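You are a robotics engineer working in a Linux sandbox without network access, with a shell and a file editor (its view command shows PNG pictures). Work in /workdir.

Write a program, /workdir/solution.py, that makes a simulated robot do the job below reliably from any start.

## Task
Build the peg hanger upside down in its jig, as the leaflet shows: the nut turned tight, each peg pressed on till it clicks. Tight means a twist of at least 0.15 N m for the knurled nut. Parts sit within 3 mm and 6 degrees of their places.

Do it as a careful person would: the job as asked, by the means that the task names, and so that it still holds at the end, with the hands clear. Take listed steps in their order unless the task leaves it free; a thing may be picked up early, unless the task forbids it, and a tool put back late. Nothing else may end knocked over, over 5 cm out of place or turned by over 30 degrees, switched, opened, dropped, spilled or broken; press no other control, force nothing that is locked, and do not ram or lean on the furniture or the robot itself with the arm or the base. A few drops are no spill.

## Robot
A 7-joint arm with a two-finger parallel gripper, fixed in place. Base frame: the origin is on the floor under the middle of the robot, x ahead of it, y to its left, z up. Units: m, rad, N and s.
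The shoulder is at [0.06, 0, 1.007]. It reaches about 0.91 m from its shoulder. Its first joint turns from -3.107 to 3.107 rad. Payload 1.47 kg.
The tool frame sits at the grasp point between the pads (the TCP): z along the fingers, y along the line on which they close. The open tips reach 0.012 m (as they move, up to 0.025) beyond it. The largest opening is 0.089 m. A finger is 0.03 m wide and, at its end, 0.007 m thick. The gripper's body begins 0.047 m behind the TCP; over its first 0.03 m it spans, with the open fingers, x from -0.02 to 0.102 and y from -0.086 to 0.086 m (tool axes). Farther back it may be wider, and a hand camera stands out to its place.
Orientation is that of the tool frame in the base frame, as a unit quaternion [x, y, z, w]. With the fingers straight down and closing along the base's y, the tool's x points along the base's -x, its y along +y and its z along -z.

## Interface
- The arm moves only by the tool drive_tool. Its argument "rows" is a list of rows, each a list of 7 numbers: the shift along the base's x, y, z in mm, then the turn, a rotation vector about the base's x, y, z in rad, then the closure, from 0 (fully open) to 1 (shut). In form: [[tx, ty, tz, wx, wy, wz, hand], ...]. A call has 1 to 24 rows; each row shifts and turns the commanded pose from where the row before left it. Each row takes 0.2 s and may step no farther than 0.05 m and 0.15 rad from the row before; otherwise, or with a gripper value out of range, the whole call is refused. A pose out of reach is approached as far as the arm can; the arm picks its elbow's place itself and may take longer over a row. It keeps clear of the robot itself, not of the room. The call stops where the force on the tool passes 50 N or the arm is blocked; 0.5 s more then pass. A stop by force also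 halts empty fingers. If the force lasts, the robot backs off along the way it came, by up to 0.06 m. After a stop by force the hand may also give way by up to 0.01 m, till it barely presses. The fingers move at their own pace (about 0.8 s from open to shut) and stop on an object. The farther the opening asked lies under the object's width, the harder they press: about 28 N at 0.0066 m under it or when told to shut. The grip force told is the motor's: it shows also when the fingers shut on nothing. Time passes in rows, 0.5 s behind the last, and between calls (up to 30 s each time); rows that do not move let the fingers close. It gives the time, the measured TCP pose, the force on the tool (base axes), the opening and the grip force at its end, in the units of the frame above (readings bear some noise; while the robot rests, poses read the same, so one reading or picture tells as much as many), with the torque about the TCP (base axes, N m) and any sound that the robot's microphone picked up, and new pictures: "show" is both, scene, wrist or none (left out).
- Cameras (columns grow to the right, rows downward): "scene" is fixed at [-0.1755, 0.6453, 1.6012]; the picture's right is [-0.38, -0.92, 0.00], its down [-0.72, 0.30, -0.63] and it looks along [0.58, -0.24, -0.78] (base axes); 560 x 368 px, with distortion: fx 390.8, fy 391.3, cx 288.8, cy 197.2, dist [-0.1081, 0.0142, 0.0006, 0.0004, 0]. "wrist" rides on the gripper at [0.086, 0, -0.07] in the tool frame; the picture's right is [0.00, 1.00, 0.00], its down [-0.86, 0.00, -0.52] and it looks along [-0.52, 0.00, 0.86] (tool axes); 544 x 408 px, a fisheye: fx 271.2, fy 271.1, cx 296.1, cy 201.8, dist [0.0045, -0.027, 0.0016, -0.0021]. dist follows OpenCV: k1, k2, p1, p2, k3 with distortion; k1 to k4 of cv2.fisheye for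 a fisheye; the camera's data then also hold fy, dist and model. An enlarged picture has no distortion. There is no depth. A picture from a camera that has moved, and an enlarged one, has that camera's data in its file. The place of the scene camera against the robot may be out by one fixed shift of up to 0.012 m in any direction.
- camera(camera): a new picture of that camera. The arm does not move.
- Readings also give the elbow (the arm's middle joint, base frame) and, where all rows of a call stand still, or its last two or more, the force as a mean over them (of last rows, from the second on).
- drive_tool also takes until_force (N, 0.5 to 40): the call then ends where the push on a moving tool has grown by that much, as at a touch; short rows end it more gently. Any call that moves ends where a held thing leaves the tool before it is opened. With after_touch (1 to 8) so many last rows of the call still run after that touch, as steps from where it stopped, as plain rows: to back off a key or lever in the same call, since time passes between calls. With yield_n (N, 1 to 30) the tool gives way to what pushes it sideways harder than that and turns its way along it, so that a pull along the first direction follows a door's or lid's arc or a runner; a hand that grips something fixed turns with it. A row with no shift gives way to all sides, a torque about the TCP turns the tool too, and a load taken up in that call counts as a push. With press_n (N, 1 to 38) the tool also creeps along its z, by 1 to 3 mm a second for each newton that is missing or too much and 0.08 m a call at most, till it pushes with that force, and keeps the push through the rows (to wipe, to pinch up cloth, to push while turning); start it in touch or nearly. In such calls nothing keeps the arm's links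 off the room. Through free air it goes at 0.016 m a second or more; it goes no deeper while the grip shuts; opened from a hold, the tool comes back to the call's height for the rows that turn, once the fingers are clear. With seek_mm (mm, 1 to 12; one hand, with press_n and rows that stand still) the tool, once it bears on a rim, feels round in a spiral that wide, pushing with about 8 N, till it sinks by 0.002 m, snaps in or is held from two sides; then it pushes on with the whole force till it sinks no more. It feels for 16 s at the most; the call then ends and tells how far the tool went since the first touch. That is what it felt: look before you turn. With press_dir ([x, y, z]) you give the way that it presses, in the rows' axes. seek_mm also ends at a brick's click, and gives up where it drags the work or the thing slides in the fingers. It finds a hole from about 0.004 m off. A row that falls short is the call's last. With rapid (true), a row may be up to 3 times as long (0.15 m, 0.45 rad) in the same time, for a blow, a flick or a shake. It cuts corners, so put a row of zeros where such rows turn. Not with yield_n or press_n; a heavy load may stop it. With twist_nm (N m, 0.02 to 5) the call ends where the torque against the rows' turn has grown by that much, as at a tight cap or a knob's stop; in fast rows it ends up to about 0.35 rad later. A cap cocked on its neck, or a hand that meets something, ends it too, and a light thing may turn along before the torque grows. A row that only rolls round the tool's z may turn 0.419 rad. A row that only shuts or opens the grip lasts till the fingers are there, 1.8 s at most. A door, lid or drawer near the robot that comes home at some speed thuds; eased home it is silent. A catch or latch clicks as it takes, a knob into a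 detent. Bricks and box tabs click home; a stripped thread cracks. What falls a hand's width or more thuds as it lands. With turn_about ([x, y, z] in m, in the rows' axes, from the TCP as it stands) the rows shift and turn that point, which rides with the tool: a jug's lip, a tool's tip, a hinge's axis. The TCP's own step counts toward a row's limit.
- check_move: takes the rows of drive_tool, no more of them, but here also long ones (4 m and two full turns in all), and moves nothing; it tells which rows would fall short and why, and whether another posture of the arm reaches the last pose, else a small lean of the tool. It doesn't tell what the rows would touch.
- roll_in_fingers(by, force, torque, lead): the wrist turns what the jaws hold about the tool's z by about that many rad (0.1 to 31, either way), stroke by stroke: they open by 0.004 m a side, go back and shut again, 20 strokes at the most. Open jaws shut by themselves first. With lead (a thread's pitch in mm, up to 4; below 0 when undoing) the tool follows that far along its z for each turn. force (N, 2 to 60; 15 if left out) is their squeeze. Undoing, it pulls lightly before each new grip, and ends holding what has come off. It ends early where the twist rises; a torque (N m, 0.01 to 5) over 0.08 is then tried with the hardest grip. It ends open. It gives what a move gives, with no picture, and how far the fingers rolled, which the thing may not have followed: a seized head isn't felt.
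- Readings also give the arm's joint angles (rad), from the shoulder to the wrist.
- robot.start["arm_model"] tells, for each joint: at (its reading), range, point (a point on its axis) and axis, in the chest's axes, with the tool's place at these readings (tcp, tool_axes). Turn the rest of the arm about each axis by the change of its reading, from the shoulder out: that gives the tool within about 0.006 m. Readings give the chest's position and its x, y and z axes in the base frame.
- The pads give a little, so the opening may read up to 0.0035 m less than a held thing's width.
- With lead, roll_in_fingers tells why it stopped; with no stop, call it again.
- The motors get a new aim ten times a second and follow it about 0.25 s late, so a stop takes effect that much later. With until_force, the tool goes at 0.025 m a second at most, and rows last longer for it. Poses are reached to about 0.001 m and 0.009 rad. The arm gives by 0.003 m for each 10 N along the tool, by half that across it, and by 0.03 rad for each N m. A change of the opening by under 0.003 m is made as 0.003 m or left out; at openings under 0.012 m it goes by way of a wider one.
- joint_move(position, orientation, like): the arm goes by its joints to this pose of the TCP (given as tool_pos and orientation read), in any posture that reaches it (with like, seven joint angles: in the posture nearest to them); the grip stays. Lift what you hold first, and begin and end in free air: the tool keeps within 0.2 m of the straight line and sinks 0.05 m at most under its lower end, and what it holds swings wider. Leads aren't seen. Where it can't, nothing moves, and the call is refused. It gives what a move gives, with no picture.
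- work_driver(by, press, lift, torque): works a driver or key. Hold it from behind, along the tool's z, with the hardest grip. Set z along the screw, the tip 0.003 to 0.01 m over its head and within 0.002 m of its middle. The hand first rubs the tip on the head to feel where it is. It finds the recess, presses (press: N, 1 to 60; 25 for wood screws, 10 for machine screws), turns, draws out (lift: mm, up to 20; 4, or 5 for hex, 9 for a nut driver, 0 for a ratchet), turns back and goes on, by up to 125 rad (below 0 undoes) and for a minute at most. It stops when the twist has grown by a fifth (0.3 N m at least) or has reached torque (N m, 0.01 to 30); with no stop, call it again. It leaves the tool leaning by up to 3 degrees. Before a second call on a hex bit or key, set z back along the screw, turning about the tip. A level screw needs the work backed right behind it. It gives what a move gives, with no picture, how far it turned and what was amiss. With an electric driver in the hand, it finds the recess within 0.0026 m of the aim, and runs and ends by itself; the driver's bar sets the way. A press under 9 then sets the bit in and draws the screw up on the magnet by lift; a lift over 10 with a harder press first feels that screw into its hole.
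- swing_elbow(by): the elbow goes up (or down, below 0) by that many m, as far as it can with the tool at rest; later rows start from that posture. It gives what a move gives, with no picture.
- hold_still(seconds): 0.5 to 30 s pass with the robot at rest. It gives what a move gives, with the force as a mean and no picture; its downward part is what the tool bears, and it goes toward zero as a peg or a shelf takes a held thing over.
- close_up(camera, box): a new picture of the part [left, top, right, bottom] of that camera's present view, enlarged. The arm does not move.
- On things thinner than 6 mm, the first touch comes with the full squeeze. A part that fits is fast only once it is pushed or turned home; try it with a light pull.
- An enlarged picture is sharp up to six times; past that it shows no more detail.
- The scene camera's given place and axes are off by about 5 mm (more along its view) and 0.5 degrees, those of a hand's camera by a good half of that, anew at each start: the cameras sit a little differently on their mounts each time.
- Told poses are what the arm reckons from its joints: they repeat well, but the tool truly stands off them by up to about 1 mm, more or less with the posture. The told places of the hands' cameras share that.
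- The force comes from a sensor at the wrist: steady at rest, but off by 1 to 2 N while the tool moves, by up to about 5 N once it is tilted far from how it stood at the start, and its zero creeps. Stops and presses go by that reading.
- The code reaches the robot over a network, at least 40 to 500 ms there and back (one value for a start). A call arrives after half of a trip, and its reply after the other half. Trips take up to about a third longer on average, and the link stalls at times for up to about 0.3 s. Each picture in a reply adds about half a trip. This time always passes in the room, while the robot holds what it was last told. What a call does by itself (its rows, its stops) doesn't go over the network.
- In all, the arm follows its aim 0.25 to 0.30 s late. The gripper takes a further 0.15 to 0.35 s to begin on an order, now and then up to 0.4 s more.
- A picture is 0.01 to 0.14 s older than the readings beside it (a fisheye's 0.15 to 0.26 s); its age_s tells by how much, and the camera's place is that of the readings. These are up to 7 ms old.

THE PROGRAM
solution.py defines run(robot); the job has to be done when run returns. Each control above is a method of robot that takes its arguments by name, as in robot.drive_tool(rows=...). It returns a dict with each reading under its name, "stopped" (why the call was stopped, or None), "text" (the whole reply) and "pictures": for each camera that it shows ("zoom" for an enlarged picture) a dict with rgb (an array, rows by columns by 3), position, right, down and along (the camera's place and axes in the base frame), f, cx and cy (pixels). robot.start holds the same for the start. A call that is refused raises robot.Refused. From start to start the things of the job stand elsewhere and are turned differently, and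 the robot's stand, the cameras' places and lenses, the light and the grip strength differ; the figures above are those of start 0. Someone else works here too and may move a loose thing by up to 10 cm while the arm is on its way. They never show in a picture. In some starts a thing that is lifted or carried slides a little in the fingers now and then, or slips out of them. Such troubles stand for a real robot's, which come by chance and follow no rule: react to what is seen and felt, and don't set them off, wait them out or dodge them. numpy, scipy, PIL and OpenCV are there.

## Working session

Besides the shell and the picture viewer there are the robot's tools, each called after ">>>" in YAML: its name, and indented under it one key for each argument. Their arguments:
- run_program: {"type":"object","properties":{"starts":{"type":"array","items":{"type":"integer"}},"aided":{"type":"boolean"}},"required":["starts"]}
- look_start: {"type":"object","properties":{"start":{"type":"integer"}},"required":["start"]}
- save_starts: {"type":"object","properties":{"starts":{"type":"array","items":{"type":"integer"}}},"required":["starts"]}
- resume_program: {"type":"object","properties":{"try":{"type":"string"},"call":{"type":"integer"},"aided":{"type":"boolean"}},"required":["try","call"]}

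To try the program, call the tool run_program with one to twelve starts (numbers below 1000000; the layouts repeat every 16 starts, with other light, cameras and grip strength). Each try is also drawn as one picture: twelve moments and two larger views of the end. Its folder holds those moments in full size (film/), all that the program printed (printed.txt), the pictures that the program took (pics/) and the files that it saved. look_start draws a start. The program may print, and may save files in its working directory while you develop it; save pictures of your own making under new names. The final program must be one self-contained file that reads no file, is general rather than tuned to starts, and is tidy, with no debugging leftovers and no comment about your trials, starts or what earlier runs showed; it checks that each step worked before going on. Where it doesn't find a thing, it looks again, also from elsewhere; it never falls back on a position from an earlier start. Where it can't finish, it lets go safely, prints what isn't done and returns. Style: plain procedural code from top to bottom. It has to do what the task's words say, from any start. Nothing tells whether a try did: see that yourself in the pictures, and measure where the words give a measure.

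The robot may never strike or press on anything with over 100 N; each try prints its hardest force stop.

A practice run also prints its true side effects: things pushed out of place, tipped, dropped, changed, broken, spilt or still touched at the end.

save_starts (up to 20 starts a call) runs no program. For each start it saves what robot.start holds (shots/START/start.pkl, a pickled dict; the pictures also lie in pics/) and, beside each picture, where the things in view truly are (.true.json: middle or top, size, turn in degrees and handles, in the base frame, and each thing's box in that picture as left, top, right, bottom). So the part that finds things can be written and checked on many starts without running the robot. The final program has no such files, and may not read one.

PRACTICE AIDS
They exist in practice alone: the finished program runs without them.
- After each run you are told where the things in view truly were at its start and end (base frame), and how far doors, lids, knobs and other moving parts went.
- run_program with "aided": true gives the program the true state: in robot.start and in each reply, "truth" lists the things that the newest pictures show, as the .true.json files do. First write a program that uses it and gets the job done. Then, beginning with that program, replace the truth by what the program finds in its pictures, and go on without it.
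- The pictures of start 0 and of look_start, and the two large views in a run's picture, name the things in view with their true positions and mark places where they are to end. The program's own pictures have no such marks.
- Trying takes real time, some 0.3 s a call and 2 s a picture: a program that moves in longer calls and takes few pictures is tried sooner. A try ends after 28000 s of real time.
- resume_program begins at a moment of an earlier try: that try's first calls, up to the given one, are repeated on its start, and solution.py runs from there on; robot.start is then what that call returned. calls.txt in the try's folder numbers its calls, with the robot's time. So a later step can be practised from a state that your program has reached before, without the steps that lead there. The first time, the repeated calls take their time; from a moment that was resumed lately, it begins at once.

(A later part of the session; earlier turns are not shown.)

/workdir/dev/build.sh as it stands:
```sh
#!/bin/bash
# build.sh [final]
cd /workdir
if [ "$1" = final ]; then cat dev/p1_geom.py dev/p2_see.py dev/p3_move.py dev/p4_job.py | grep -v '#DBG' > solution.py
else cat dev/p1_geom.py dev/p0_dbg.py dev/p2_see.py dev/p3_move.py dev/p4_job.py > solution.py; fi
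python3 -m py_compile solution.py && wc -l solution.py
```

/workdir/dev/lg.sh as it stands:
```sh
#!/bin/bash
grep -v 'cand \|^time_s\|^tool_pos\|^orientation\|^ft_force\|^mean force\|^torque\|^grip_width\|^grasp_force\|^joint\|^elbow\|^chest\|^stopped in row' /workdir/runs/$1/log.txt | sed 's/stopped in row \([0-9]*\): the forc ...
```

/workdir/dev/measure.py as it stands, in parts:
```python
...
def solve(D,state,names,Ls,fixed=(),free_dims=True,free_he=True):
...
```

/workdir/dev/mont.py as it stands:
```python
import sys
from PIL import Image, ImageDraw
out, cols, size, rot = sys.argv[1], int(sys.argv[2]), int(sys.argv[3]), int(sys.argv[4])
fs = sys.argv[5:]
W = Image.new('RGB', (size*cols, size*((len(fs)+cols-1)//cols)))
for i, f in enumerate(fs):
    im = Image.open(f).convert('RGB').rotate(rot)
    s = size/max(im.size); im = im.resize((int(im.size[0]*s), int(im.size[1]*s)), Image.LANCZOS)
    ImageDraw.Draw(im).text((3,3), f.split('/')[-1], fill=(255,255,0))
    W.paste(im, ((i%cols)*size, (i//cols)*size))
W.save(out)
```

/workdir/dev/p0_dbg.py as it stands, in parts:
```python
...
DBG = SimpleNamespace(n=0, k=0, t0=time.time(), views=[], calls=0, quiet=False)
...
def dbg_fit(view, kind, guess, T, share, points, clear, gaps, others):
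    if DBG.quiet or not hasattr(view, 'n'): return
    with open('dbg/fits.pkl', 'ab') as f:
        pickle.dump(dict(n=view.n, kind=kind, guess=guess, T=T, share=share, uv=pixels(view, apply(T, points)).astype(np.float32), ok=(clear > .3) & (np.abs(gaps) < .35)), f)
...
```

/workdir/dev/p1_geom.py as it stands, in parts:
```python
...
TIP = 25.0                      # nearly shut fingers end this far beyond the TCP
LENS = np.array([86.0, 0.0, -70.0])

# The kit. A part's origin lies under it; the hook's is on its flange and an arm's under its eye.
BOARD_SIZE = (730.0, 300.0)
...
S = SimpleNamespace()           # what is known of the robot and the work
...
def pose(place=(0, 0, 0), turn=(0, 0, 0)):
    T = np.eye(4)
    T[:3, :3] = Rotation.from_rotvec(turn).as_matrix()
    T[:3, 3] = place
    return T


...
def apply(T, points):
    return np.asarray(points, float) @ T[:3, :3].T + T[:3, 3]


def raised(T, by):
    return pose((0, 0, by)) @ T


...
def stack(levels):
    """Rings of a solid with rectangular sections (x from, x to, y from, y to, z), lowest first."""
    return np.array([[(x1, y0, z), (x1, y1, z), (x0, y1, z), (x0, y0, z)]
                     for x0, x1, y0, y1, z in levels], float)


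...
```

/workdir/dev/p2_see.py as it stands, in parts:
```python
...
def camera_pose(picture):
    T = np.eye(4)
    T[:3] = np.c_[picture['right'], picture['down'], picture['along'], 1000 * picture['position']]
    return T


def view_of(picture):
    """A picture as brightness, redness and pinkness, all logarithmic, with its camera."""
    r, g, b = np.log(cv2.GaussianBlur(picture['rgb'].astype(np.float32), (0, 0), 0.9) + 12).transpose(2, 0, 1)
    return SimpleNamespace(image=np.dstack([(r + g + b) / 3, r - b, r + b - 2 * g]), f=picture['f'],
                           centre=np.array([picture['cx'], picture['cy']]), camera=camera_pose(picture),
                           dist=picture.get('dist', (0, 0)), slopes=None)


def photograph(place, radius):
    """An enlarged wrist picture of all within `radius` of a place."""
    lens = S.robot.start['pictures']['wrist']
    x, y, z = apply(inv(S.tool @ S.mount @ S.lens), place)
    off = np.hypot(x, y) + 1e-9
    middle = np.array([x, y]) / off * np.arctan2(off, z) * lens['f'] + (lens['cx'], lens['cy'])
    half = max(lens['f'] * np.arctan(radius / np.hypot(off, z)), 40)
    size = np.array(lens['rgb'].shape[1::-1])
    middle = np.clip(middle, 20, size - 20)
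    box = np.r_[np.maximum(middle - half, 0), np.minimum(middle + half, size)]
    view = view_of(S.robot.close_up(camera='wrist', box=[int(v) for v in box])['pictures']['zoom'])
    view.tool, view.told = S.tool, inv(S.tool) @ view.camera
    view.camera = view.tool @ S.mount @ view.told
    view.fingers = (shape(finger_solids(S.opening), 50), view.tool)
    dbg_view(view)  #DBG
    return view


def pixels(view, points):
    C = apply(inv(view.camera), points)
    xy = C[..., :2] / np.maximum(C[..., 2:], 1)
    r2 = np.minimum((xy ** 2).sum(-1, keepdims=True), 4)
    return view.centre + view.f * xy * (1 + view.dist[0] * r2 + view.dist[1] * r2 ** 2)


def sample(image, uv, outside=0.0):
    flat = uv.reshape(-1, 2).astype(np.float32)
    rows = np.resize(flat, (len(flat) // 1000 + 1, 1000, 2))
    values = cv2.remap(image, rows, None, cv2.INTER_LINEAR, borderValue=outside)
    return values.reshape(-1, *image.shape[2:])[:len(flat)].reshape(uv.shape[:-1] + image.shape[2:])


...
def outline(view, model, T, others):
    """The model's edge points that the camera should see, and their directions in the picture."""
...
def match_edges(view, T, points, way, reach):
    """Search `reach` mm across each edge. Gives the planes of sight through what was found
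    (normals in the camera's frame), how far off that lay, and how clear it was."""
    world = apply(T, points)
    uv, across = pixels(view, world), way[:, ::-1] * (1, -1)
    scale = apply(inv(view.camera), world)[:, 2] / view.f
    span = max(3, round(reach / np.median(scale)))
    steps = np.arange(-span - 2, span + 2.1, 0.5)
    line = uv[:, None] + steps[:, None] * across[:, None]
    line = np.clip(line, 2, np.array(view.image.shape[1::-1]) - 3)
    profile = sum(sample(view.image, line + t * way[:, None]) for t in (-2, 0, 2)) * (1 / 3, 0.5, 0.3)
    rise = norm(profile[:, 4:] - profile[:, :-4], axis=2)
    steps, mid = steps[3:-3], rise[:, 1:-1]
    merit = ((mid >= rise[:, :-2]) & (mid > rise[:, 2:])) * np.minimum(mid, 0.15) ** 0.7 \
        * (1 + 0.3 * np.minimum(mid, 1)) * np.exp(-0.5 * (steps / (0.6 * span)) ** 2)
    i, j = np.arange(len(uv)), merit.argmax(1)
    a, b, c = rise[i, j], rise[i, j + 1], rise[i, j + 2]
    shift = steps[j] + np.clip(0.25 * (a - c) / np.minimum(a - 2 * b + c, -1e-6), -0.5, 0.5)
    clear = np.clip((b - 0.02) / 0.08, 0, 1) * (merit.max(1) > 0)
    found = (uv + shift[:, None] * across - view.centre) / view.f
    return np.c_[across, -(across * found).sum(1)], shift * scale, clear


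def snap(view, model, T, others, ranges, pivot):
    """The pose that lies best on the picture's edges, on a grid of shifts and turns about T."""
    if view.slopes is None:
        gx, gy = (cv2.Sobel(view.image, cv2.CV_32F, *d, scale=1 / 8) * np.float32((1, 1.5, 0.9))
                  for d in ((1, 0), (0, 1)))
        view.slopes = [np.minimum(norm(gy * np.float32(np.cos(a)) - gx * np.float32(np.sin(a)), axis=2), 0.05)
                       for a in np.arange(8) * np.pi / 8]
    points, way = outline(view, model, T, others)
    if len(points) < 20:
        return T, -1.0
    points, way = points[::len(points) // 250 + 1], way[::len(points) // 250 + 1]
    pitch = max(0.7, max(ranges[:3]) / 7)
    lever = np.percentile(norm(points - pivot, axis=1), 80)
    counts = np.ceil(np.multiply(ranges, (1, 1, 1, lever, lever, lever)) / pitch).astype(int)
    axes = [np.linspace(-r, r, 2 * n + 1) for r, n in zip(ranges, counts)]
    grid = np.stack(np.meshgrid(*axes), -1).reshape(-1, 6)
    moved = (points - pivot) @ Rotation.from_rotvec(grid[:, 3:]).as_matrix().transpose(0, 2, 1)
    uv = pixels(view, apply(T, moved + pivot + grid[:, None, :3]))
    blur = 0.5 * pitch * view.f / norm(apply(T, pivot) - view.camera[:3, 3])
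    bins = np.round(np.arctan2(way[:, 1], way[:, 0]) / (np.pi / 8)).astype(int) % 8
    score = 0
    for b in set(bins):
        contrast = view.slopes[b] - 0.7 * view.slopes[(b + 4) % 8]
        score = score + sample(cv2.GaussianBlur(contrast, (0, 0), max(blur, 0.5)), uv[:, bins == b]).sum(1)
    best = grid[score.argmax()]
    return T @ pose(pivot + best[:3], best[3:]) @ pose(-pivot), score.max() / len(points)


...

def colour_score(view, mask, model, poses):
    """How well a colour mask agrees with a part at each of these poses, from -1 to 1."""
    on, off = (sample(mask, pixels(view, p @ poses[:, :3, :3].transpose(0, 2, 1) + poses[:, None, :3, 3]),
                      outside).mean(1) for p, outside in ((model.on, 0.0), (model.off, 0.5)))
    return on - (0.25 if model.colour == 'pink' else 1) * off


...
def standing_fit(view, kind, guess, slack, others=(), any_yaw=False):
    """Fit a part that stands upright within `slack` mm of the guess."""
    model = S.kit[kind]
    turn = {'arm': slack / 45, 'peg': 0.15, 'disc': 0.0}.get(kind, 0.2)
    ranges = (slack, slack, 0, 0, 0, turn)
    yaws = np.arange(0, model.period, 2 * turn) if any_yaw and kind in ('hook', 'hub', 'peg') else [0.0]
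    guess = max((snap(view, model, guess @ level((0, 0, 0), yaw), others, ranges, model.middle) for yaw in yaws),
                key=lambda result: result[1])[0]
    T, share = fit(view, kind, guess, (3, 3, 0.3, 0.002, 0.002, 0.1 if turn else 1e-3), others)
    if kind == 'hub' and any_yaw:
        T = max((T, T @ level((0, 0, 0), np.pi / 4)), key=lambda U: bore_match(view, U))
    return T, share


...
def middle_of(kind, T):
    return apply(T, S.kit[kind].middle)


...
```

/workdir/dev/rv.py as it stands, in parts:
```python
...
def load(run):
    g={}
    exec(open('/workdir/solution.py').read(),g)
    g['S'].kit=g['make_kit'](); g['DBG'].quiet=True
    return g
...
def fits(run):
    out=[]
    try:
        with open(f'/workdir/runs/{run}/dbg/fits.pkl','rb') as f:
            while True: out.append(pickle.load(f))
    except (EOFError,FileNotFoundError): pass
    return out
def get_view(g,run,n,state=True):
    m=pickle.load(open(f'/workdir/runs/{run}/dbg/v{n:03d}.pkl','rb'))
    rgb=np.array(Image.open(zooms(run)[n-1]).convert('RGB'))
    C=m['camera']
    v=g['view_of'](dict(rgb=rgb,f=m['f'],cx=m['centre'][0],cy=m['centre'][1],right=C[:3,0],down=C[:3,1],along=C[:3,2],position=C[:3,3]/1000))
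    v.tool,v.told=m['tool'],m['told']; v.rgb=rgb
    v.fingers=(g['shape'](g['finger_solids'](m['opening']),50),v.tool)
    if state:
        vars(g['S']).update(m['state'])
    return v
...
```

View /workdir/pics/a.png

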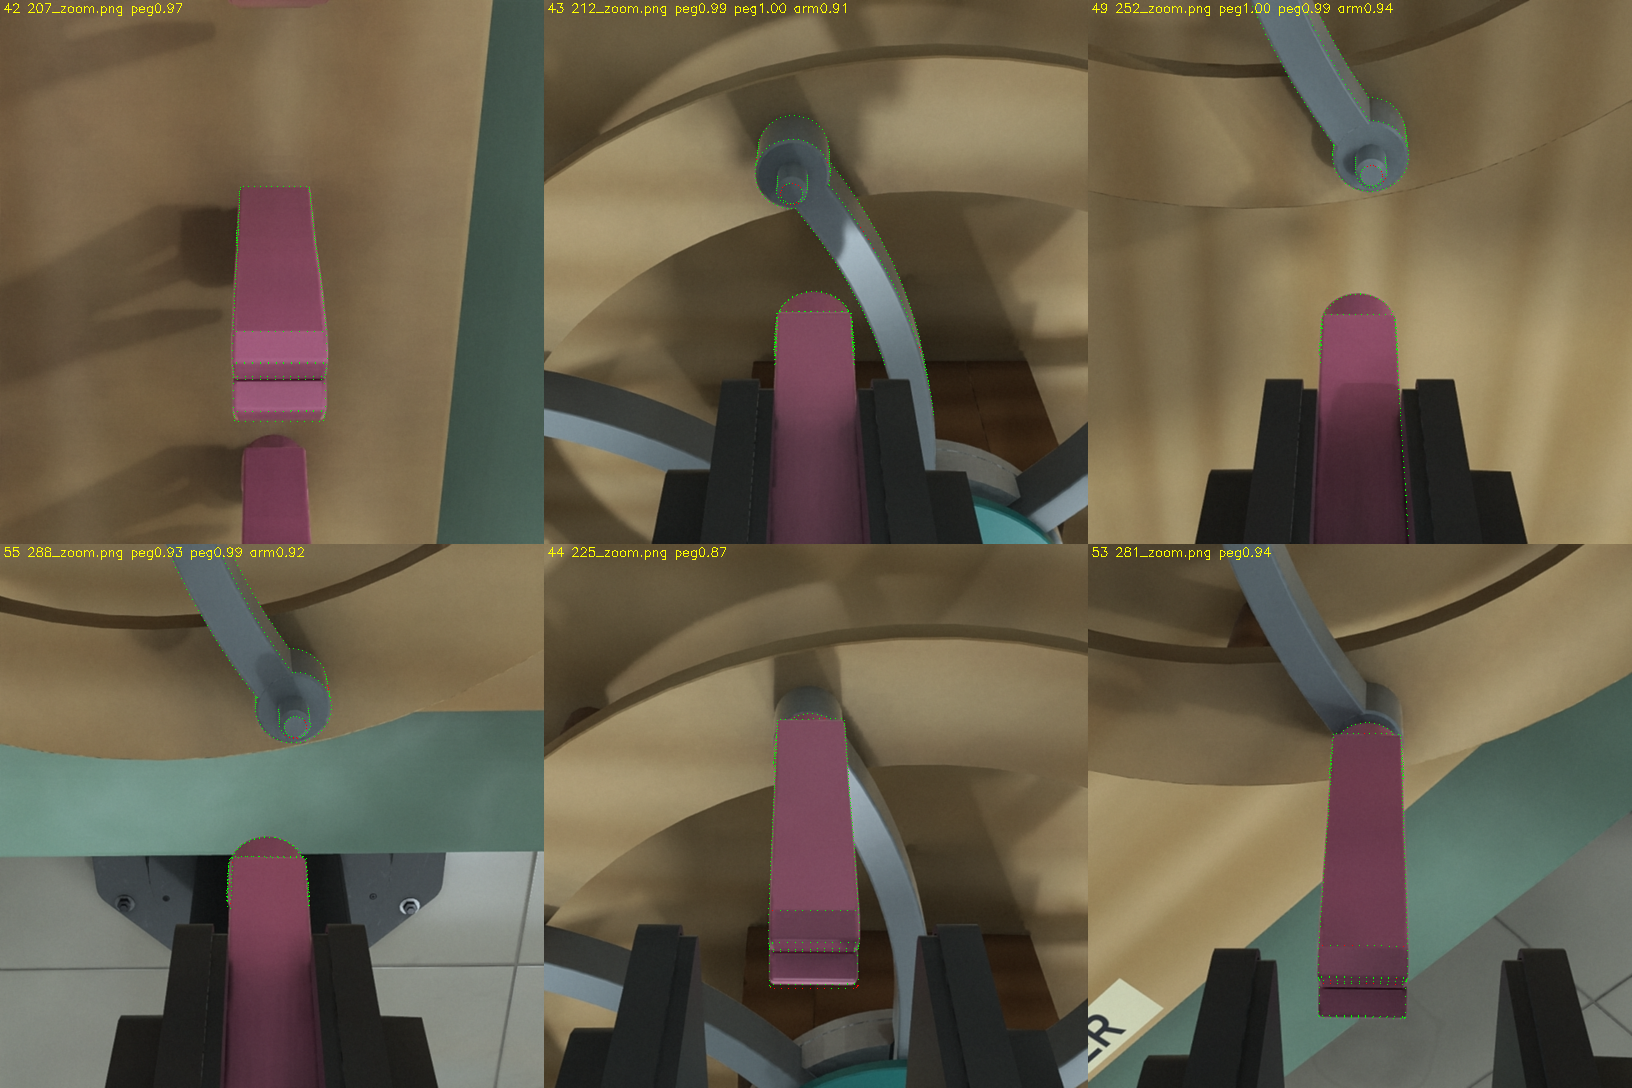

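```bash
cd /workdir && python3 - <<'E'
import pickle,numpy as np,sys
np.set_printoptions(precision=3,suppress=True,linewidth=200)
s=pickle.load(open('shots/5/start.pkl','rb'))
m=s['arm_model']
for k,v in m.items():
    if k=='joints':
        for j in v: print(j)
    else: print(k,v)
sys.path.insert(0,'dev'); from rv import *
g=load(None)
for run in ('009_start5','009_start0','009_start6'):
  for n in (13,16,19,22,25,28,31,34,43,46,49,52,55,58,61,64):
    try: d=pickle.load(open(f'runs/{run}/dbg/v{n:03d}.pkl','rb'))
    except: continue
    T=d['tool']; h=g['hand_angles'](T)[0]
    print(run,n,T[:3,3].round(),'r',round(np.hypot(T[0,3]-60,T[1,3])),'roll',round(d['state']['roll'],2),'heading-bearing',round(g['wrap'](h-g['bearing'](T[:3,3])),2), 'err',(T[:3,3]-d['state']['aim'][:3,3]).round(1))
E
```

```text
at [0.8772, -0.35587, -0.19042, 2.01202, -0.0665, 1.47934, -2.43753]
range [[-3.05433, 3.05433], [-2.02458, 2.05949], [-3.05433, 3.05433], [-0.05236, 3.15905], [-3.05433, 3.05433], [-1.65806, 3.10669], [-3.05433, 3.05433]]
point [[0.06, 0.0, 0.0], [0.06, 0.0, 0.0], [-0.0053, -0.0785, 0.2746], [0.0333, -0.0477, 0.2926], [0.3018, 0.1738, 0.3385], [0.3018, 0.1738, 0.3385], [0.3598, 0.2231, 0.2415]]
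axis [[0.0, 0.0, 1.0], [-0.7689, 0.6393, 0.0], [-0.2228, -0.2679, 0.9373], [-0.6417, 0.7642, 0.0659], [0.7588, 0.645, -0.0909], [-0.6477, 0.7619, -0.0003], [0.0005, 0.0, -1.0]]
slides [False, False, False, False, False, False, False]
tcp [0.3598, 0.2231, 0.0917]
tool_axes [[-1.0, -0.0005, -0.0005], [-0.0005, 1.0, 0.0], [0.0005, 0.0, -1.0]]
009_start5 13 [524.  28. 875.] r 465 roll -3.07 heading-bearing -3.05 err [-1.1 -0.5 -0.3]
009_start5 16 [504.  73. 875.] r 450 roll -2.35 heading-bearing -2.36 err [ 0.2  1.  -0. ]
009_start5 19 [458.  90. 874.] r 408 roll -1.59 heading-bearing -1.62 err [ 0.2 -0.5 -0.5]
009_start5 22 [412.  69. 876.] r 359 roll -0.77 heading-bearing -0.8 err [ 0.1 -0.3 -0.1]
009_start5 25 [395.  23. 876.] r 336 roll 0.1 heading-bearing 0.09 err [ 0.  -0.4  0.3]
009_start5 28 [415. -21. 876.] r 356 roll 0.95 heading-bearing 0.98 err [-0.5  0.1  0.2]
009_start5 31 [462. -40. 876.] r 404 roll 1.78 heading-bearing 1.81 err [-0.2 -0.6  0.2]
009_start5 34 [506. -20. 876.] r 446 roll 2.5 heading-bearing 2.52 err [-0.5 -0.4  0.1]
009_start5 43 [558.  52. 918.] r 501 roll -0.12 heading-bearing -0.11 err [-0.1 -0.4 -0.4]
009_start5 46 [511. 115. 916.] r 465 roll 0.55 heading-bearing 0.54 err [ 0.6  0.7 -1. ]
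009_start5 49 [432. 172. 918.] r 410 roll -1.91 heading-bearing -1.98 err [0.2 0.3 0. ]
009_start5 52 [340. 112. 918.] r 302 roll -1.01 heading-bearing -1.17 err [ 0.5  0.  -0. ]
009_start5 55 [313.   3. 917.] r 253 roll -0.04 heading-bearing -0.03 err [-0.9  0.1 -0.4]
009_start5 58 [407. -60. 917.] r 352 roll -2.13 heading-bearing -2.21 err [-0.6  0.7 -0.4]
009_start5 61 [485. -73. 919.] r 431 roll -1.43 heading-bearing -1.43 err [-0.1 -0.   0.5]
009_start5 64 [548. -27. 919.] r 489 roll -0.75 heading-bearing -0.74 err [0.3 0.1 0.2]
009_start0 13 [457. 497. 876.] r 636 roll -2.78 heading-bearing -3.11 err [-0.7  0.4  0.3]
009_start0 16 [412. 513. 877.] r 622 roll -2.1 heading-bearing -2.38 err [ 0.3 -0.5  0.5]
009_start0 19 [366. 494. 875.] r 581 roll -1.42 heading-bearing -1.65 err [-0.3  0.1 -0.1]
009_start0 22 [350. 447. 873.] r 533 roll -0.7 heading-bearing -0.84 err [ 0.1 -0.3 -1.1]
009_start0 25 [368. 402. 876.] r 507 roll 0.09 heading-bearing 0.0 err [-0.5 -0.8  0.2]
009_start0 28 [415. 384. 875.] r 523 roll 0.94 heading-bearing 0.88 err [ 0.1 -0.1 -0.2]
009_start0 31 [461. 404. 878.] r 569 roll 1.78 heading-bearing 1.72 err [-0.1 -0.5  0.3]
009_start0 34 [481. 450. 879.] r 617 roll 2.48 heading-bearing 2.47 err [-0.5 -0.3 -1. ]
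009_start0 43 [466. 537. 917.] r 673 roll -0.08 heading-bearing -0.14 err [-0.3  0.1 -0.3]
009_start0 46 [388. 548. 918.] r 639 roll 0.55 heading-bearing 0.53 err [-0.3  0.4  0.4]
009_start0 49 [293. 535. 917.] r 584 roll -1.91 heading-bearing -1.94 err [ 0.2  0.2 -0.3]
009_start0 52 [268. 423. 918.] r 472 roll -1.1 heading-bearing -1.11 err [ 0.  -0.5  0. ]
009_start0 55 [326. 331. 917.] r 424 roll -0.12 heading-bearing -0.12 err [-0.5  0.5 -0.5]
009_start0 58 [437. 352. 917.] r 515 roll -2.34 heading-bearing -2.35 err [ 0.2 -0.3 -0.7]
009_start0 61 [500. 397. 917.] r 593 roll -1.55 heading-bearing -1.54 err [-0.3  0.1 -0.4]
009_start0 64 [ 247.  614. 1000.] r 642 roll 0.92 heading-bearing 1.08 err [-0.5 -0.6 -0.8]
009_start6 13 [525.  27. 875.] r 466 roll -3.06 heading-bearing -3.05 err [-0.2 -0.8 -0.2]
009_start6 16 [505.  72. 874.] r 451 roll -2.37 heading-bearing -2.38 err [-0.1 -0.9 -0.7]
009_start6 19 [458.  90. 874.] r 408 roll -1.63 heading-bearing -1.65 err [-0.8 -0.5 -0.3]
009_start6 22 [413.  70. 876.] r 360 roll -0.8 heading-bearing -0.85 err [-0.7 -0.6 -0.2]
009_start6 25 [395.  27. 874.] r 336 roll 0.02 heading-bearing 0.01 err [-0.4  0.4 -0.2]
009_start6 28 [413. -20. 875.] r 354 roll 0.92 heading-bearing 0.94 err [-0.1 -0.3 -0.3]
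009_start6 31 [458. -38. 875.] r 399 roll 1.75 heading-bearing 1.76 err [-0.3 -0.   0. ]
009_start6 34 [504. -22. 876.] r 444 roll 2.49 heading-bearing 2.5 err [-0.4  0.1 -0.2]
009_start6 43 [558.  51. 915.] r 501 roll -0.11 heading-bearing -0.11 err [-0.2  0.4 -0.7]
009_start6 46 [511. 111. 916.] r 465 roll 0.53 heading-bearing 0.52 err [-0.5 -0.  -0.3]
009_start6 49 [ 411. -130.  870.] r 374 roll -1.21 heading-bearing -1.18 err [0.2 0.4 0.3]
009_start6 52 [ 409. -181.  870.] r 393 roll -1.05 heading-bearing -1.03 err [ 0.2 -0.9  0.2]
009_start6 55 [ 340. -281.  870.] r 397 roll -0.82 heading-bearing -0.78 err [-0.3 -1.   0.5]
009_start6 58 [ 415. -231.  870.] r 423 roll -1.06 heading-bearing -1.06 err [ 0.4 -0.6 -0.1]
009_start6 61 [ 411. -280.  870.] r 449 roll -0.87 heading-bearing -0.89 err [ 0.2  0.1 -0.2]
009_start6 64 [ 460. -211. 1000.] r 452 roll -1.09 heading-bearing -1.08 err [-0.2 -0.8 -0.2]
```

```bash
cd /workdir && ls runs/009_start6/pics | grep wrist.png; ls runs/009_start6/film; python3 - <<'E'
import pickle,numpy as np,json,glob
for n in (48,49):
    d=pickle.load(open(f'runs/009_start6/dbg/v{n:03d}.pkl','rb')); print(d['tool'][:3,3].round(),[T[:3,3].round().tolist() for T in d['state']['loose']['peg']], d['state']['skyline'])
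for f in sorted(glob.glob('runs/009_start6/pics/*_wrist.json'))[1:]: print(f,json.load(open(f)))
E
sed -n '228,236p' runs/009_start6/calls.txt; grep 'held thi' runs/009_start6/log.txt; python3 dev/mont.py pics/a.png 2 800 0 $(ls runs/009_start6/pics/*_wrist.png | tail -1) $(ls runs/009_start6/film/* | tail -1)
```

```text
000_wrist.png
247_wrist.png
00_0s.png
01_30s.png
02_64s.png
03_91s.png
04_118s.png
05_156s.png
06_196s.png
07_248s.png
08_417s.png
09_524s.png
10_670s.png
11_820s.png
[ 342. -229.  869.] [[341.0, -315.0, 761.0], [411.0, -315.0, 761.0], [341.0, -265.0, 761.0], [412.0, -165.0, 761.0], [411.0, -215.0, 761.0], [412.0, -265.0, 761.0]] 908.747356334359
[ 411. -130.  870.] [[341.0, -315.0, 761.0], [411.0, -315.0, 761.0], [412.0, -165.0, 761.0], [411.0, -215.0, 761.0], [412.0, -265.0, 761.0]] 908.747356334359
runs/009_start6/pics/247_wrist.json {'position': [0.3717, -0.2135, 1.0525], 'right': [-1.0, 0.0003, 0.003], 'down': [0.0019, 0.8571, 0.5151], 'along': [-0.0025, 0.5151, -0.8571], 'f': 271.2, 'cx': 296.1, 'cy': 201.8, 'fy': 271.1, 'dist': [0.0045, -0.027, 0.0016, -0.0021], 'model': 'fisheye', 'age_s': 0.229}
228 583.0 s close_up
229 586.1 s drive_tool
230 586.2 s close_up
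231 588.4 s drive_tool
232 590.2 s drive_tool
233 591.6 s drive_tool
234 595.2 s drive_tool
235 595.3 s close_up
236 596.3 s drive_tool
[ 539.3|v48]   REPLY ['ft_force: [-0.2, 0.1, -0.3]', 'torque: [-0.01, -0.03, -0.01]', 'grip_width: 0.0', 'grasp_force: 20.8', 'heard: thud', 'stopped in row 8: the held thing left the tool; the commanded pose is now the measured one']
```

View /workdir/pics/a.png

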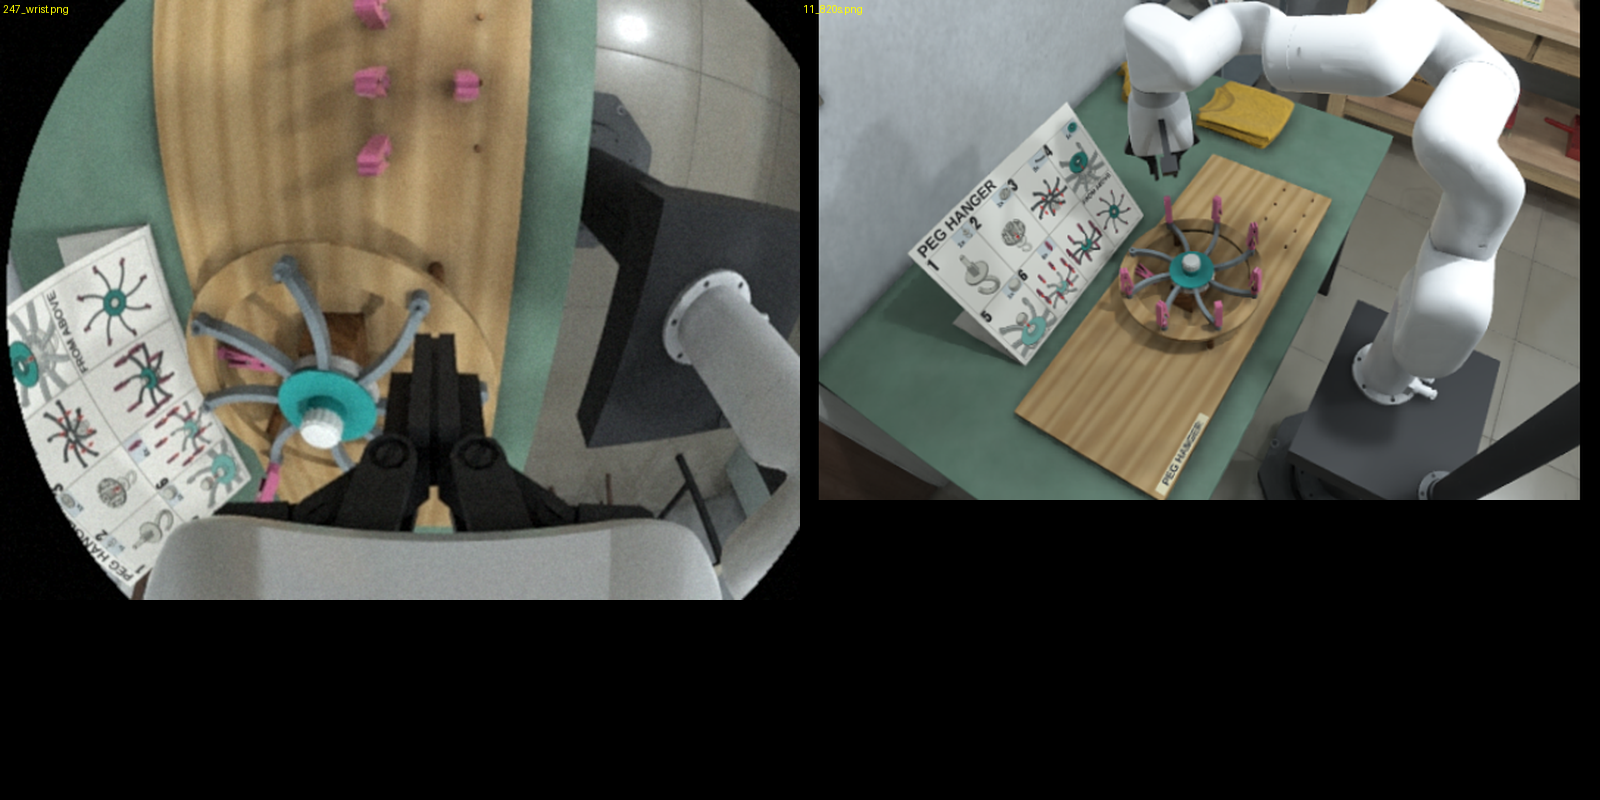

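```bash
cd /workdir && dev/lg.sh 009_start6 170 | grep 'survey peg\|== peg\|heard\|REPLY' | cut -c1-200; python3 - <<'E'
import pickle,numpy as np,json,glob
for n in (42,45,48,49,52,55,58,61,64,65,66,67):
    d=pickle.load(open(f'runs/009_start6/dbg/v{n:03d}.pkl','rb')); print(n,d['tool'][:3,3].round(),d['tool'][:2,0].round(1),[T[:2,3].round().tolist() for T in d['state']['loose']['peg']])
E
python3 dev/rv.py 009_start6 3 fs 44 47 48 64 65 66
```

```text
[ 31.8|v7] survey peg [(341.0, -315.0, 90), (411.0, -315.0, 90), (341.0, -265.0, 89), (412.0, -165.0, 92), (341.0, -215.0, 89), (342.0, -165.0, 92), (411.0, -215.0, 93), 
[ 44.4|v8] survey peg []
[ 352.7|v40] REPLY ['ft_force: [-0.5, 0.2, 0.5]', 'mean force: [-0.46, 0.24, 0.57]', 'torque: [-0.03, -0.07, 0.0]', 'grip_width: 0.0451', 'grasp_force: 0.1', 'fingers rol
[ 416.5|v40] REPLY ['ft_force: [-0.7, 0.2, 0.4]', 'mean force: [-0.63, 0.07, 0.31]', 'torque: [-0.03, -0.11, 0.0]', 'grip_width: 0.0451', 'grasp_force: 0.0', 'fingers rol
[ 442.8|v40] REPLY ['ft_force: [-0.2, 0.3, 0.4]', 'mean force: [-0.2, 0.41, 0.34]', 'torque: [-0.04, -0.02, -0.01]', 'grip_width: 0.046', 'grasp_force: 0.1', 'fingers rol
[ 444.2|v41] == peg 6
[ 490.4|v44] == peg 7
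[ 523.9|v46] REPLY ['ft_force: [-2.2, -0.8, 2.5]', 'mean force: [-1.58, -0.24, 10.62]', 'torque: [-0.01, 0.02, -0.03]', 'grip_width: 0.012', 'grasp_force: 27.6', 'the too
heard: snap
[ 526.7|v47] == peg 0
[ 539.3|v48] REPLY ['ft_force: [-0.2, 0.1, -0.3]', 'torque: [-0.01, -0.03, -0.01]', 'grip_width: 0.0', 'grasp_force: 20.8', 'heard: thud', 'stopped in row 8: the held thi
[ 539.3|v48] == peg 0
[ 557.2|v50] REPLY ['ft_force: [-3.8, -0.8, 12.8]', 'torque: [-0.06, 0.16, -0.03]', 'grip_width: 0.012', 'grasp_force: 27.9', 'heard: snap']
heard: snap
[ 582.9|v51] == peg 1
heard: snap
[ 628.2|v54] == peg 2
[ 647.9|v56] REPLY ['ft_force: [-3.3, -0.6, 14.5]', 'torque: [-0.06, 0.18, -0.02]', 'grip_width: 0.012', 'grasp_force: 28.3', 'heard: snap']
heard: snap
[ 673.2|v57] == peg 3
[ 717.5|v60] == peg 4
[ 762.3|v63] == peg 5
[ 764.1|v64] survey peg [(354.0, -212.0, 92)]
[ 770.6|v65] survey peg []
42 [ 340. -130.  870.] [ 0. -1.] [[341.0, -315.0], [411.0, -315.0], [341.0, -265.0], [412.0, -165.0], [341.0, -215.0], [342.0, -165.0], [411.0, -215.0], [412.0, -265.0]]
45 [ 342. -179.  869.] [-0. -1.] [[341.0, -315.0], [411.0, -315.0], [341.0, -265.0], [412.0, -165.0], [341.0, -215.0], [411.0, -215.0], [412.0, -265.0]]
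48 [ 342. -229.  869.] [-0. -1.] [[341.0, -315.0], [411.0, -315.0], [341.0, -265.0], [412.0, -165.0], [411.0, -215.0], [412.0, -265.0]]
49 [ 411. -130.  870.] [ 0. -1.] [[341.0, -315.0], [411.0, -315.0], [412.0, -165.0], [411.0, -215.0], [412.0, -265.0]]
52 [ 409. -181.  870.] [ 0.1 -1. ] [[341.0, -315.0], [411.0, -315.0], [411.0, -215.0], [412.0, -265.0]]
55 [ 340. -281.  870.] [ 0. -1.] [[341.0, -315.0], [411.0, -315.0], [412.0, -265.0]]
58 [ 415. -231.  870.] [-0.1 -1. ] [[411.0, -315.0], [412.0, -265.0]]
61 [ 411. -280.  870.] [ 0. -1.] [[411.0, -315.0]]
64 [ 460. -211. 1000.] [ 0. -1.] []
65 [ 458.  259. 1000.] [-0.  1.] [[354.0, -212.0]]
66 [ 355. -250.  869.] [-0.  1.] [[354.0, -212.0]]
67 [574. -65. 916.] [-0.7  0.8] []
```

View /workdir/pics/a.png

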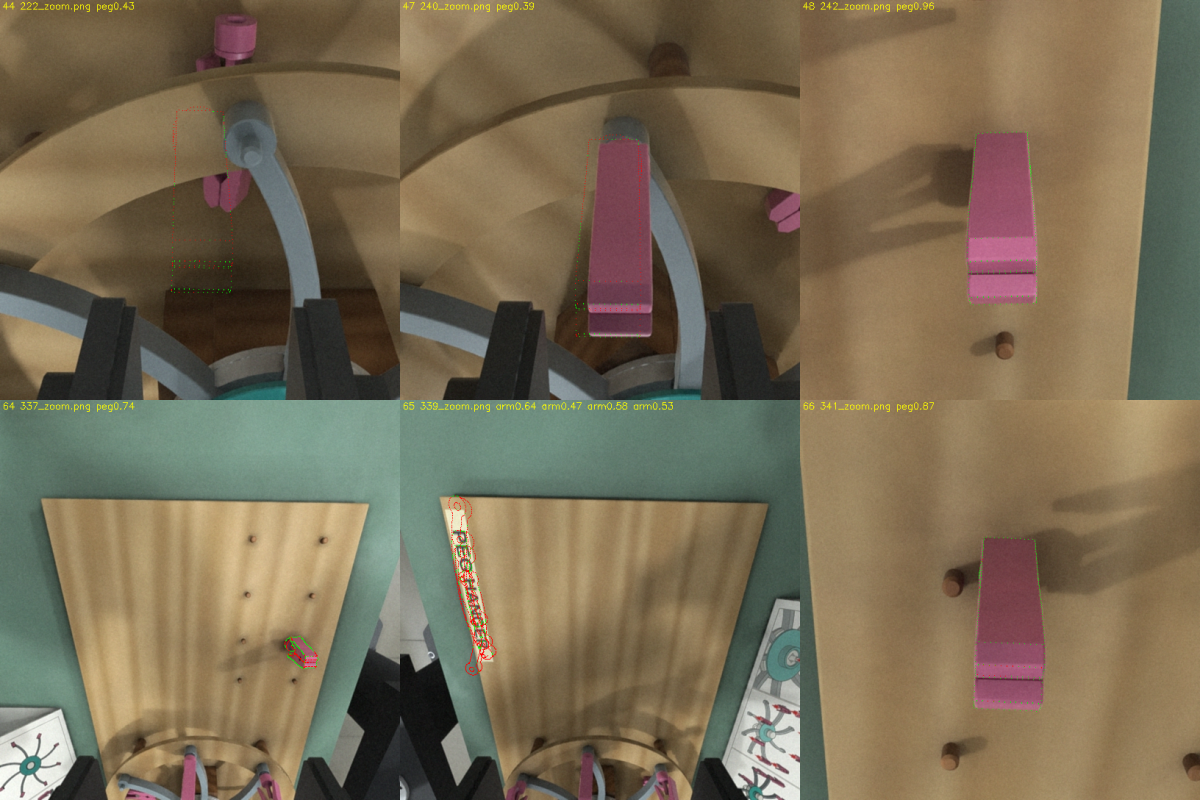

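```bash
cd /workdir && cp -r dev dev_009 && python3 - <<'E'
p=open('dev/p2_see.py').read()
a=p.index('def view_of('); b=p.index('def photograph')
p=p[:a]+'''def view_of(picture):
    """A picture with its camera. `image` holds brightness, redness and pinkness, all logarithmic."""
    rgb = cv2.GaussianBlur(picture['rgb'].astype(np.float32), (0, 0), 0.9) + 12
    return SimpleNamespace(rgb=rgb, image=np.log(rgb) @ OPPONENTS, f=picture['f'], camera=camera_pose(picture),
                           centre=np.array([picture['cx'], picture['cy']]), dist=picture.get('dist', (0, 0)),
                           slopes=None)


'''+p[b:]
p=p.replace('''    profile = sum(sample(view.image, line + t * way[:, None]) for t in (-2, 0, 2)) * (1 / 3, 0.5, 0.3)
    rise = norm(profile[:, 4:] - profile[:, :-4], axis=2)
''','''    profile = sum(sample(view.rgb, line + t * way[:, None]) for t in (-2, 0, 2))
    profile = profile / profile.mean(1, keepdims=True) @ (OPPONENTS * (1, 1.5, 0.9))
    rise = norm(profile[:, 4:] - profile[:, :-4], axis=2)
''')
a=p.index('def snap('); b=p.index('def colour_score')
p=p[:a]+'''def snap(view, model, T, others, ranges, frame):
    """The pose that lies best on the picture's edges, on a grid of shifts and turns in a frame's axes."""
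    if view.slopes is None:
        gx, gy = (cv2.Sobel(view.image, cv2.CV_32F, *d, scale=1 / 8) * np.float32((1, 1.5, 0.9))
                  for d in ((1, 0), (0, 1)))
        view.slopes = [np.minimum(norm(gy * np.float32(np.cos(a)) - gx * np.float32(np.sin(a)), axis=2), 0.05)
                       for a in np.arange(8) * np.pi / 8]
    points, way = outline(view, model, T, others)
    if len(points) < 20:
        return T, -1.0
    thin = len(points) // 200 + 1
    points, way = apply(inv(frame) @ T, points[::thin]), way[::thin]
    lever = np.percentile(norm(points, axis=1), 80)
    spans = np.multiply(ranges, (1, 1, 1, lever, lever, lever))
    pitch = 0.7
    while np.prod(2 * np.ceil(spans / pitch) + 1) > 5000:
        pitch *= 1.1
    axes = [np.linspace(-r, r, 2 * int(n) + 1) for r, n in zip(ranges, np.ceil(spans / pitch))]
    grid = np.stack(np.meshgrid(*axes), -1).reshape(-1, 6)
    turns = Rotation.from_rotvec(grid[:, 3:]).as_matrix().transpose(0, 2, 1)
    blur = max(0.5, 0.5 * pitch * view.f / norm(apply(frame, points.mean(0)) - view.camera[:3, 3]))
    bins = np.round(np.arctan2(way[:, 1], way[:, 0]) / (np.pi / 8)).astype(int) % 8
    score = 0
    for b in set(bins):
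        contrast = cv2.GaussianBlur(view.slopes[b] - 0.7 * view.slopes[(b + 4) % 8], (0, 0), blur)
        score += sample(contrast, pixels(view, apply(frame, points[bins == b] @ turns + grid[:, None, :3]))).sum(1)
    best = grid[score.argmax()]
    return frame @ pose(best[:3], best[3:]) @ inv(frame) @ T, score.max() / len(points)


def fit(view, kind, guess, give, others=(), search=None, frame=None):
    """Fit a part to a picture. `give` says how far it may lie off the guess along and about the axes of
    `frame`, or its own. Gives the pose and the share of its visible edges that the picture bears out."""
    model = S.kit[kind]
    frame = guess @ pose(model.middle) if frame is None else frame
    T = guess if search is None else snap(view, model, guess, others, search, frame)[0]
    stiffness = np.diag(1 / np.square(give))
    share = 0.0
    for step, reach in enumerate((1.6, 1.2, 1.0, 0.8, 0.6, 0.6, 0.6)):
        if step in (0, 3):
            points, way = outline(view, model, T, others)
        if len(points) < 20:
            return T, 0.0
        planes, gaps, clear = match_edges(view, T, points, way, reach)
        grain = max(0.25, norm(middle_of(kind, T) - view.camera[:3, 3]) / view.f)
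        weights = clear / (1 + (gaps / max(0.35 * reach, grain)) ** 2) * 40 / len(points) / grain ** 2
        normals = planes @ (inv(view.camera) @ frame)[:3, :3]
        J = np.c_[normals, np.cross(apply(inv(frame) @ T, points), normals)]
        d = np.linalg.solve(J.T * weights @ J + stiffness,
                            J.T @ (weights * gaps) - stiffness @ offset(inv(frame) @ T @ inv(guess) @ frame))
        T = frame @ pose(d[:3], d[3:]) @ inv(frame) @ T
        share = np.mean(np.minimum(2 * clear, 1) * (np.abs(gaps) < 1.2 * grain))
    dbg_fit(view, kind, guess, T, share, points, clear, gaps, others)  #DBG
    return T, share


'''+p[b:]
p=p.replace("others, ranges, model.middle) for yaw in yaws)","others, ranges, guess @ pose(model.middle))\n                 for yaw in yaws)")
open('dev/p2_see.py','w').write(p)
p=open('dev/p1_geom.py').read()
p=p.replace("LENS = np.array([86.0, 0.0, -70.0])\n","LENS = np.array([86.0, 0.0, -70.0])\nOPPONENTS = np.float32([[1 / 3, 1, 1], [1 / 3, 0, -2], [1 / 3, -1, 1]])     # from red, green and blue\n")
p=p.replace("def raised(T, by):","""def offset(T):
    return np.r_[T[:3, 3], Rotation.from_matrix(T[:3, :3]).as_rotvec()]


def raised(T, by):""")
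open('dev/p1_geom.py','w').write(p)
p=open('dev/rv.py').read()
p=p.replace("v.rgb=rgb","v.raw=rgb")
open('dev/rv.py','w').write(p)
E
dev/build.sh; cat > dev/t_s.py <<'E'
import sys; sys.path.insert(0,'dev')
from rv import *
g=load(None); globals().update(g)
for run in ('009_start5','009_start0','009_start6'):
    F=fits(run)
    for n in sorted({f['n'] for f in F}):
        fs=[f for f in F if f['n']==n]
        if len(fs)==3 and fs[0]['kind']=='peg' and fs[2]['kind']=='arm':
            v=get_view(g,run,n); G=fs[0]['guess']; fr=v.tool@pose((0,0,17))
            out=[]
            for give in ((.5,.5,.5,.01,.01,.02),(8,.5,8,.01,.01,.05)):
                T,s=fit(v,'peg',G,give,frame=fr)
                out+=[(inv(v.tool)@T)[:3,3]-(inv(v.tool)@G)[:3,3],round(s,2)]
            print(run,n,(inv(v.tool)@G)[:3,3],*out)
E
python3 dev/t_s.py
```

```text
1062 solution.py
009_start5 43 [-0.03  0.   60.67] [ 0.7  -0.45 -0.05] 1.0 [ 2.17 -0.43 -2.59] 1.0
009_start5 46 [-0.02 -0.   60.44] [-0.17 -0.42 -0.35] 0.75 [ 1.46 -0.37 -3.21] 0.75
009_start5 49 [ 0.07  0.   61.08] [ 0.34 -1.01 -0.11] 0.75 [ 1.   -0.99 -3.3 ] 0.77
009_start5 52 [ 0.68 -0.   60.85] [1.73 0.28 0.69] 1.0 [1.86 0.28 0.43] 1.0
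009_start5 55 [-0.06  0.   60.85] [ 0.88 -0.3  -0.18] 0.88 [ 3.69 -0.34 -4.92] 0.99
009_start5 58 [-0.1   0.   60.58] [ 0.98 -0.25 -0.01] 0.96 [ 2.12 -0.25 -1.95] 0.98
009_start5 61 [-0.63 -0.   61.2 ] [ 0.96  0.04 -0.03] 0.98 [ 2.62 -0.01 -2.85] 0.97
009_start5 64 [-0.39  0.   61.23] [0.68 0.05 0.03] 0.94 [ 2.65  0.01 -3.34] 0.99
009_start0 43 [-0.39  0.   60.85] [0.87 0.42 0.1 ] 0.9 [ 2.7   0.43 -3.05] 1.0
009_start0 46 [-0.64  0.   60.97] [ 0.55  0.29 -0.27] 0.97 [ 2.54  0.29 -3.63] 0.99
009_start0 49 [-0.25 -0.   60.16] [ 0.56 -0.3   0.04] 0.99 [ 1.21 -0.3  -1.1 ] 0.99
009_start0 52 [-0.01  0.   60.75] [ 0.73 -0.14 -0.12] 1.0 [ 1.94 -0.14 -2.21] 0.99
009_start0 55 [-0.24 -0.   60.62] [0.59 0.12 0.06] 0.99 [ 3.61  0.27 -4.97] 0.99
009_start0 58 [-0.15  0.   60.84] [ 0.21 -0.23 -0.33] 0.89 [ 1.79 -0.21 -3.02] 0.98
009_start0 61 [-0.6   0.   61.22] [ 0.74 -0.26  0.03] 0.92 [ 2.09 -0.2  -2.28] 0.98
009_start6 43 [ 0.12  0.   60.37] [ 0.74 -0.44  0.06] 1.0 [ 2.1  -0.43 -2.4 ] 1.0
009_start6 46 [ 0.59  0.   60.59] [ 0.49 -0.65 -0.3 ] 0.98 [ 1.88 -0.62 -2.77] 0.98
009_start6 50 [-0.21  0.   60.46] [0.93 0.17 0.56] 1.0 [0.58 0.17 1.14] 1.0
009_start6 53 [-0.55  0.   60.2 ] [ 0.9  -0.17  0.15] 0.98 [ 1.57 -0.16 -1.06] 0.98
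009_start6 56 [-0.6  0.  60.3] [ 0.09 -0.14 -0.33] 0.97 [ 1.53 -0.14 -2.83] 0.97
009_start6 59 [ 0.3  -0.   60.93] [ 0.82  0.25 -0.07] 0.97 [ 1.98  0.25 -2.17] 0.97
009_start6 62 [ 0.16  0.   60.6 ] [ 0.46  0.27 -0.2 ] 0.97 [ 1.94  0.28 -2.81] 0.98
009_start6 67 [-1.3   0.   60.23] [ 1.11 -0.02  0.38] 1.0 [ 1.6  -0.02 -0.51] 1.0
```

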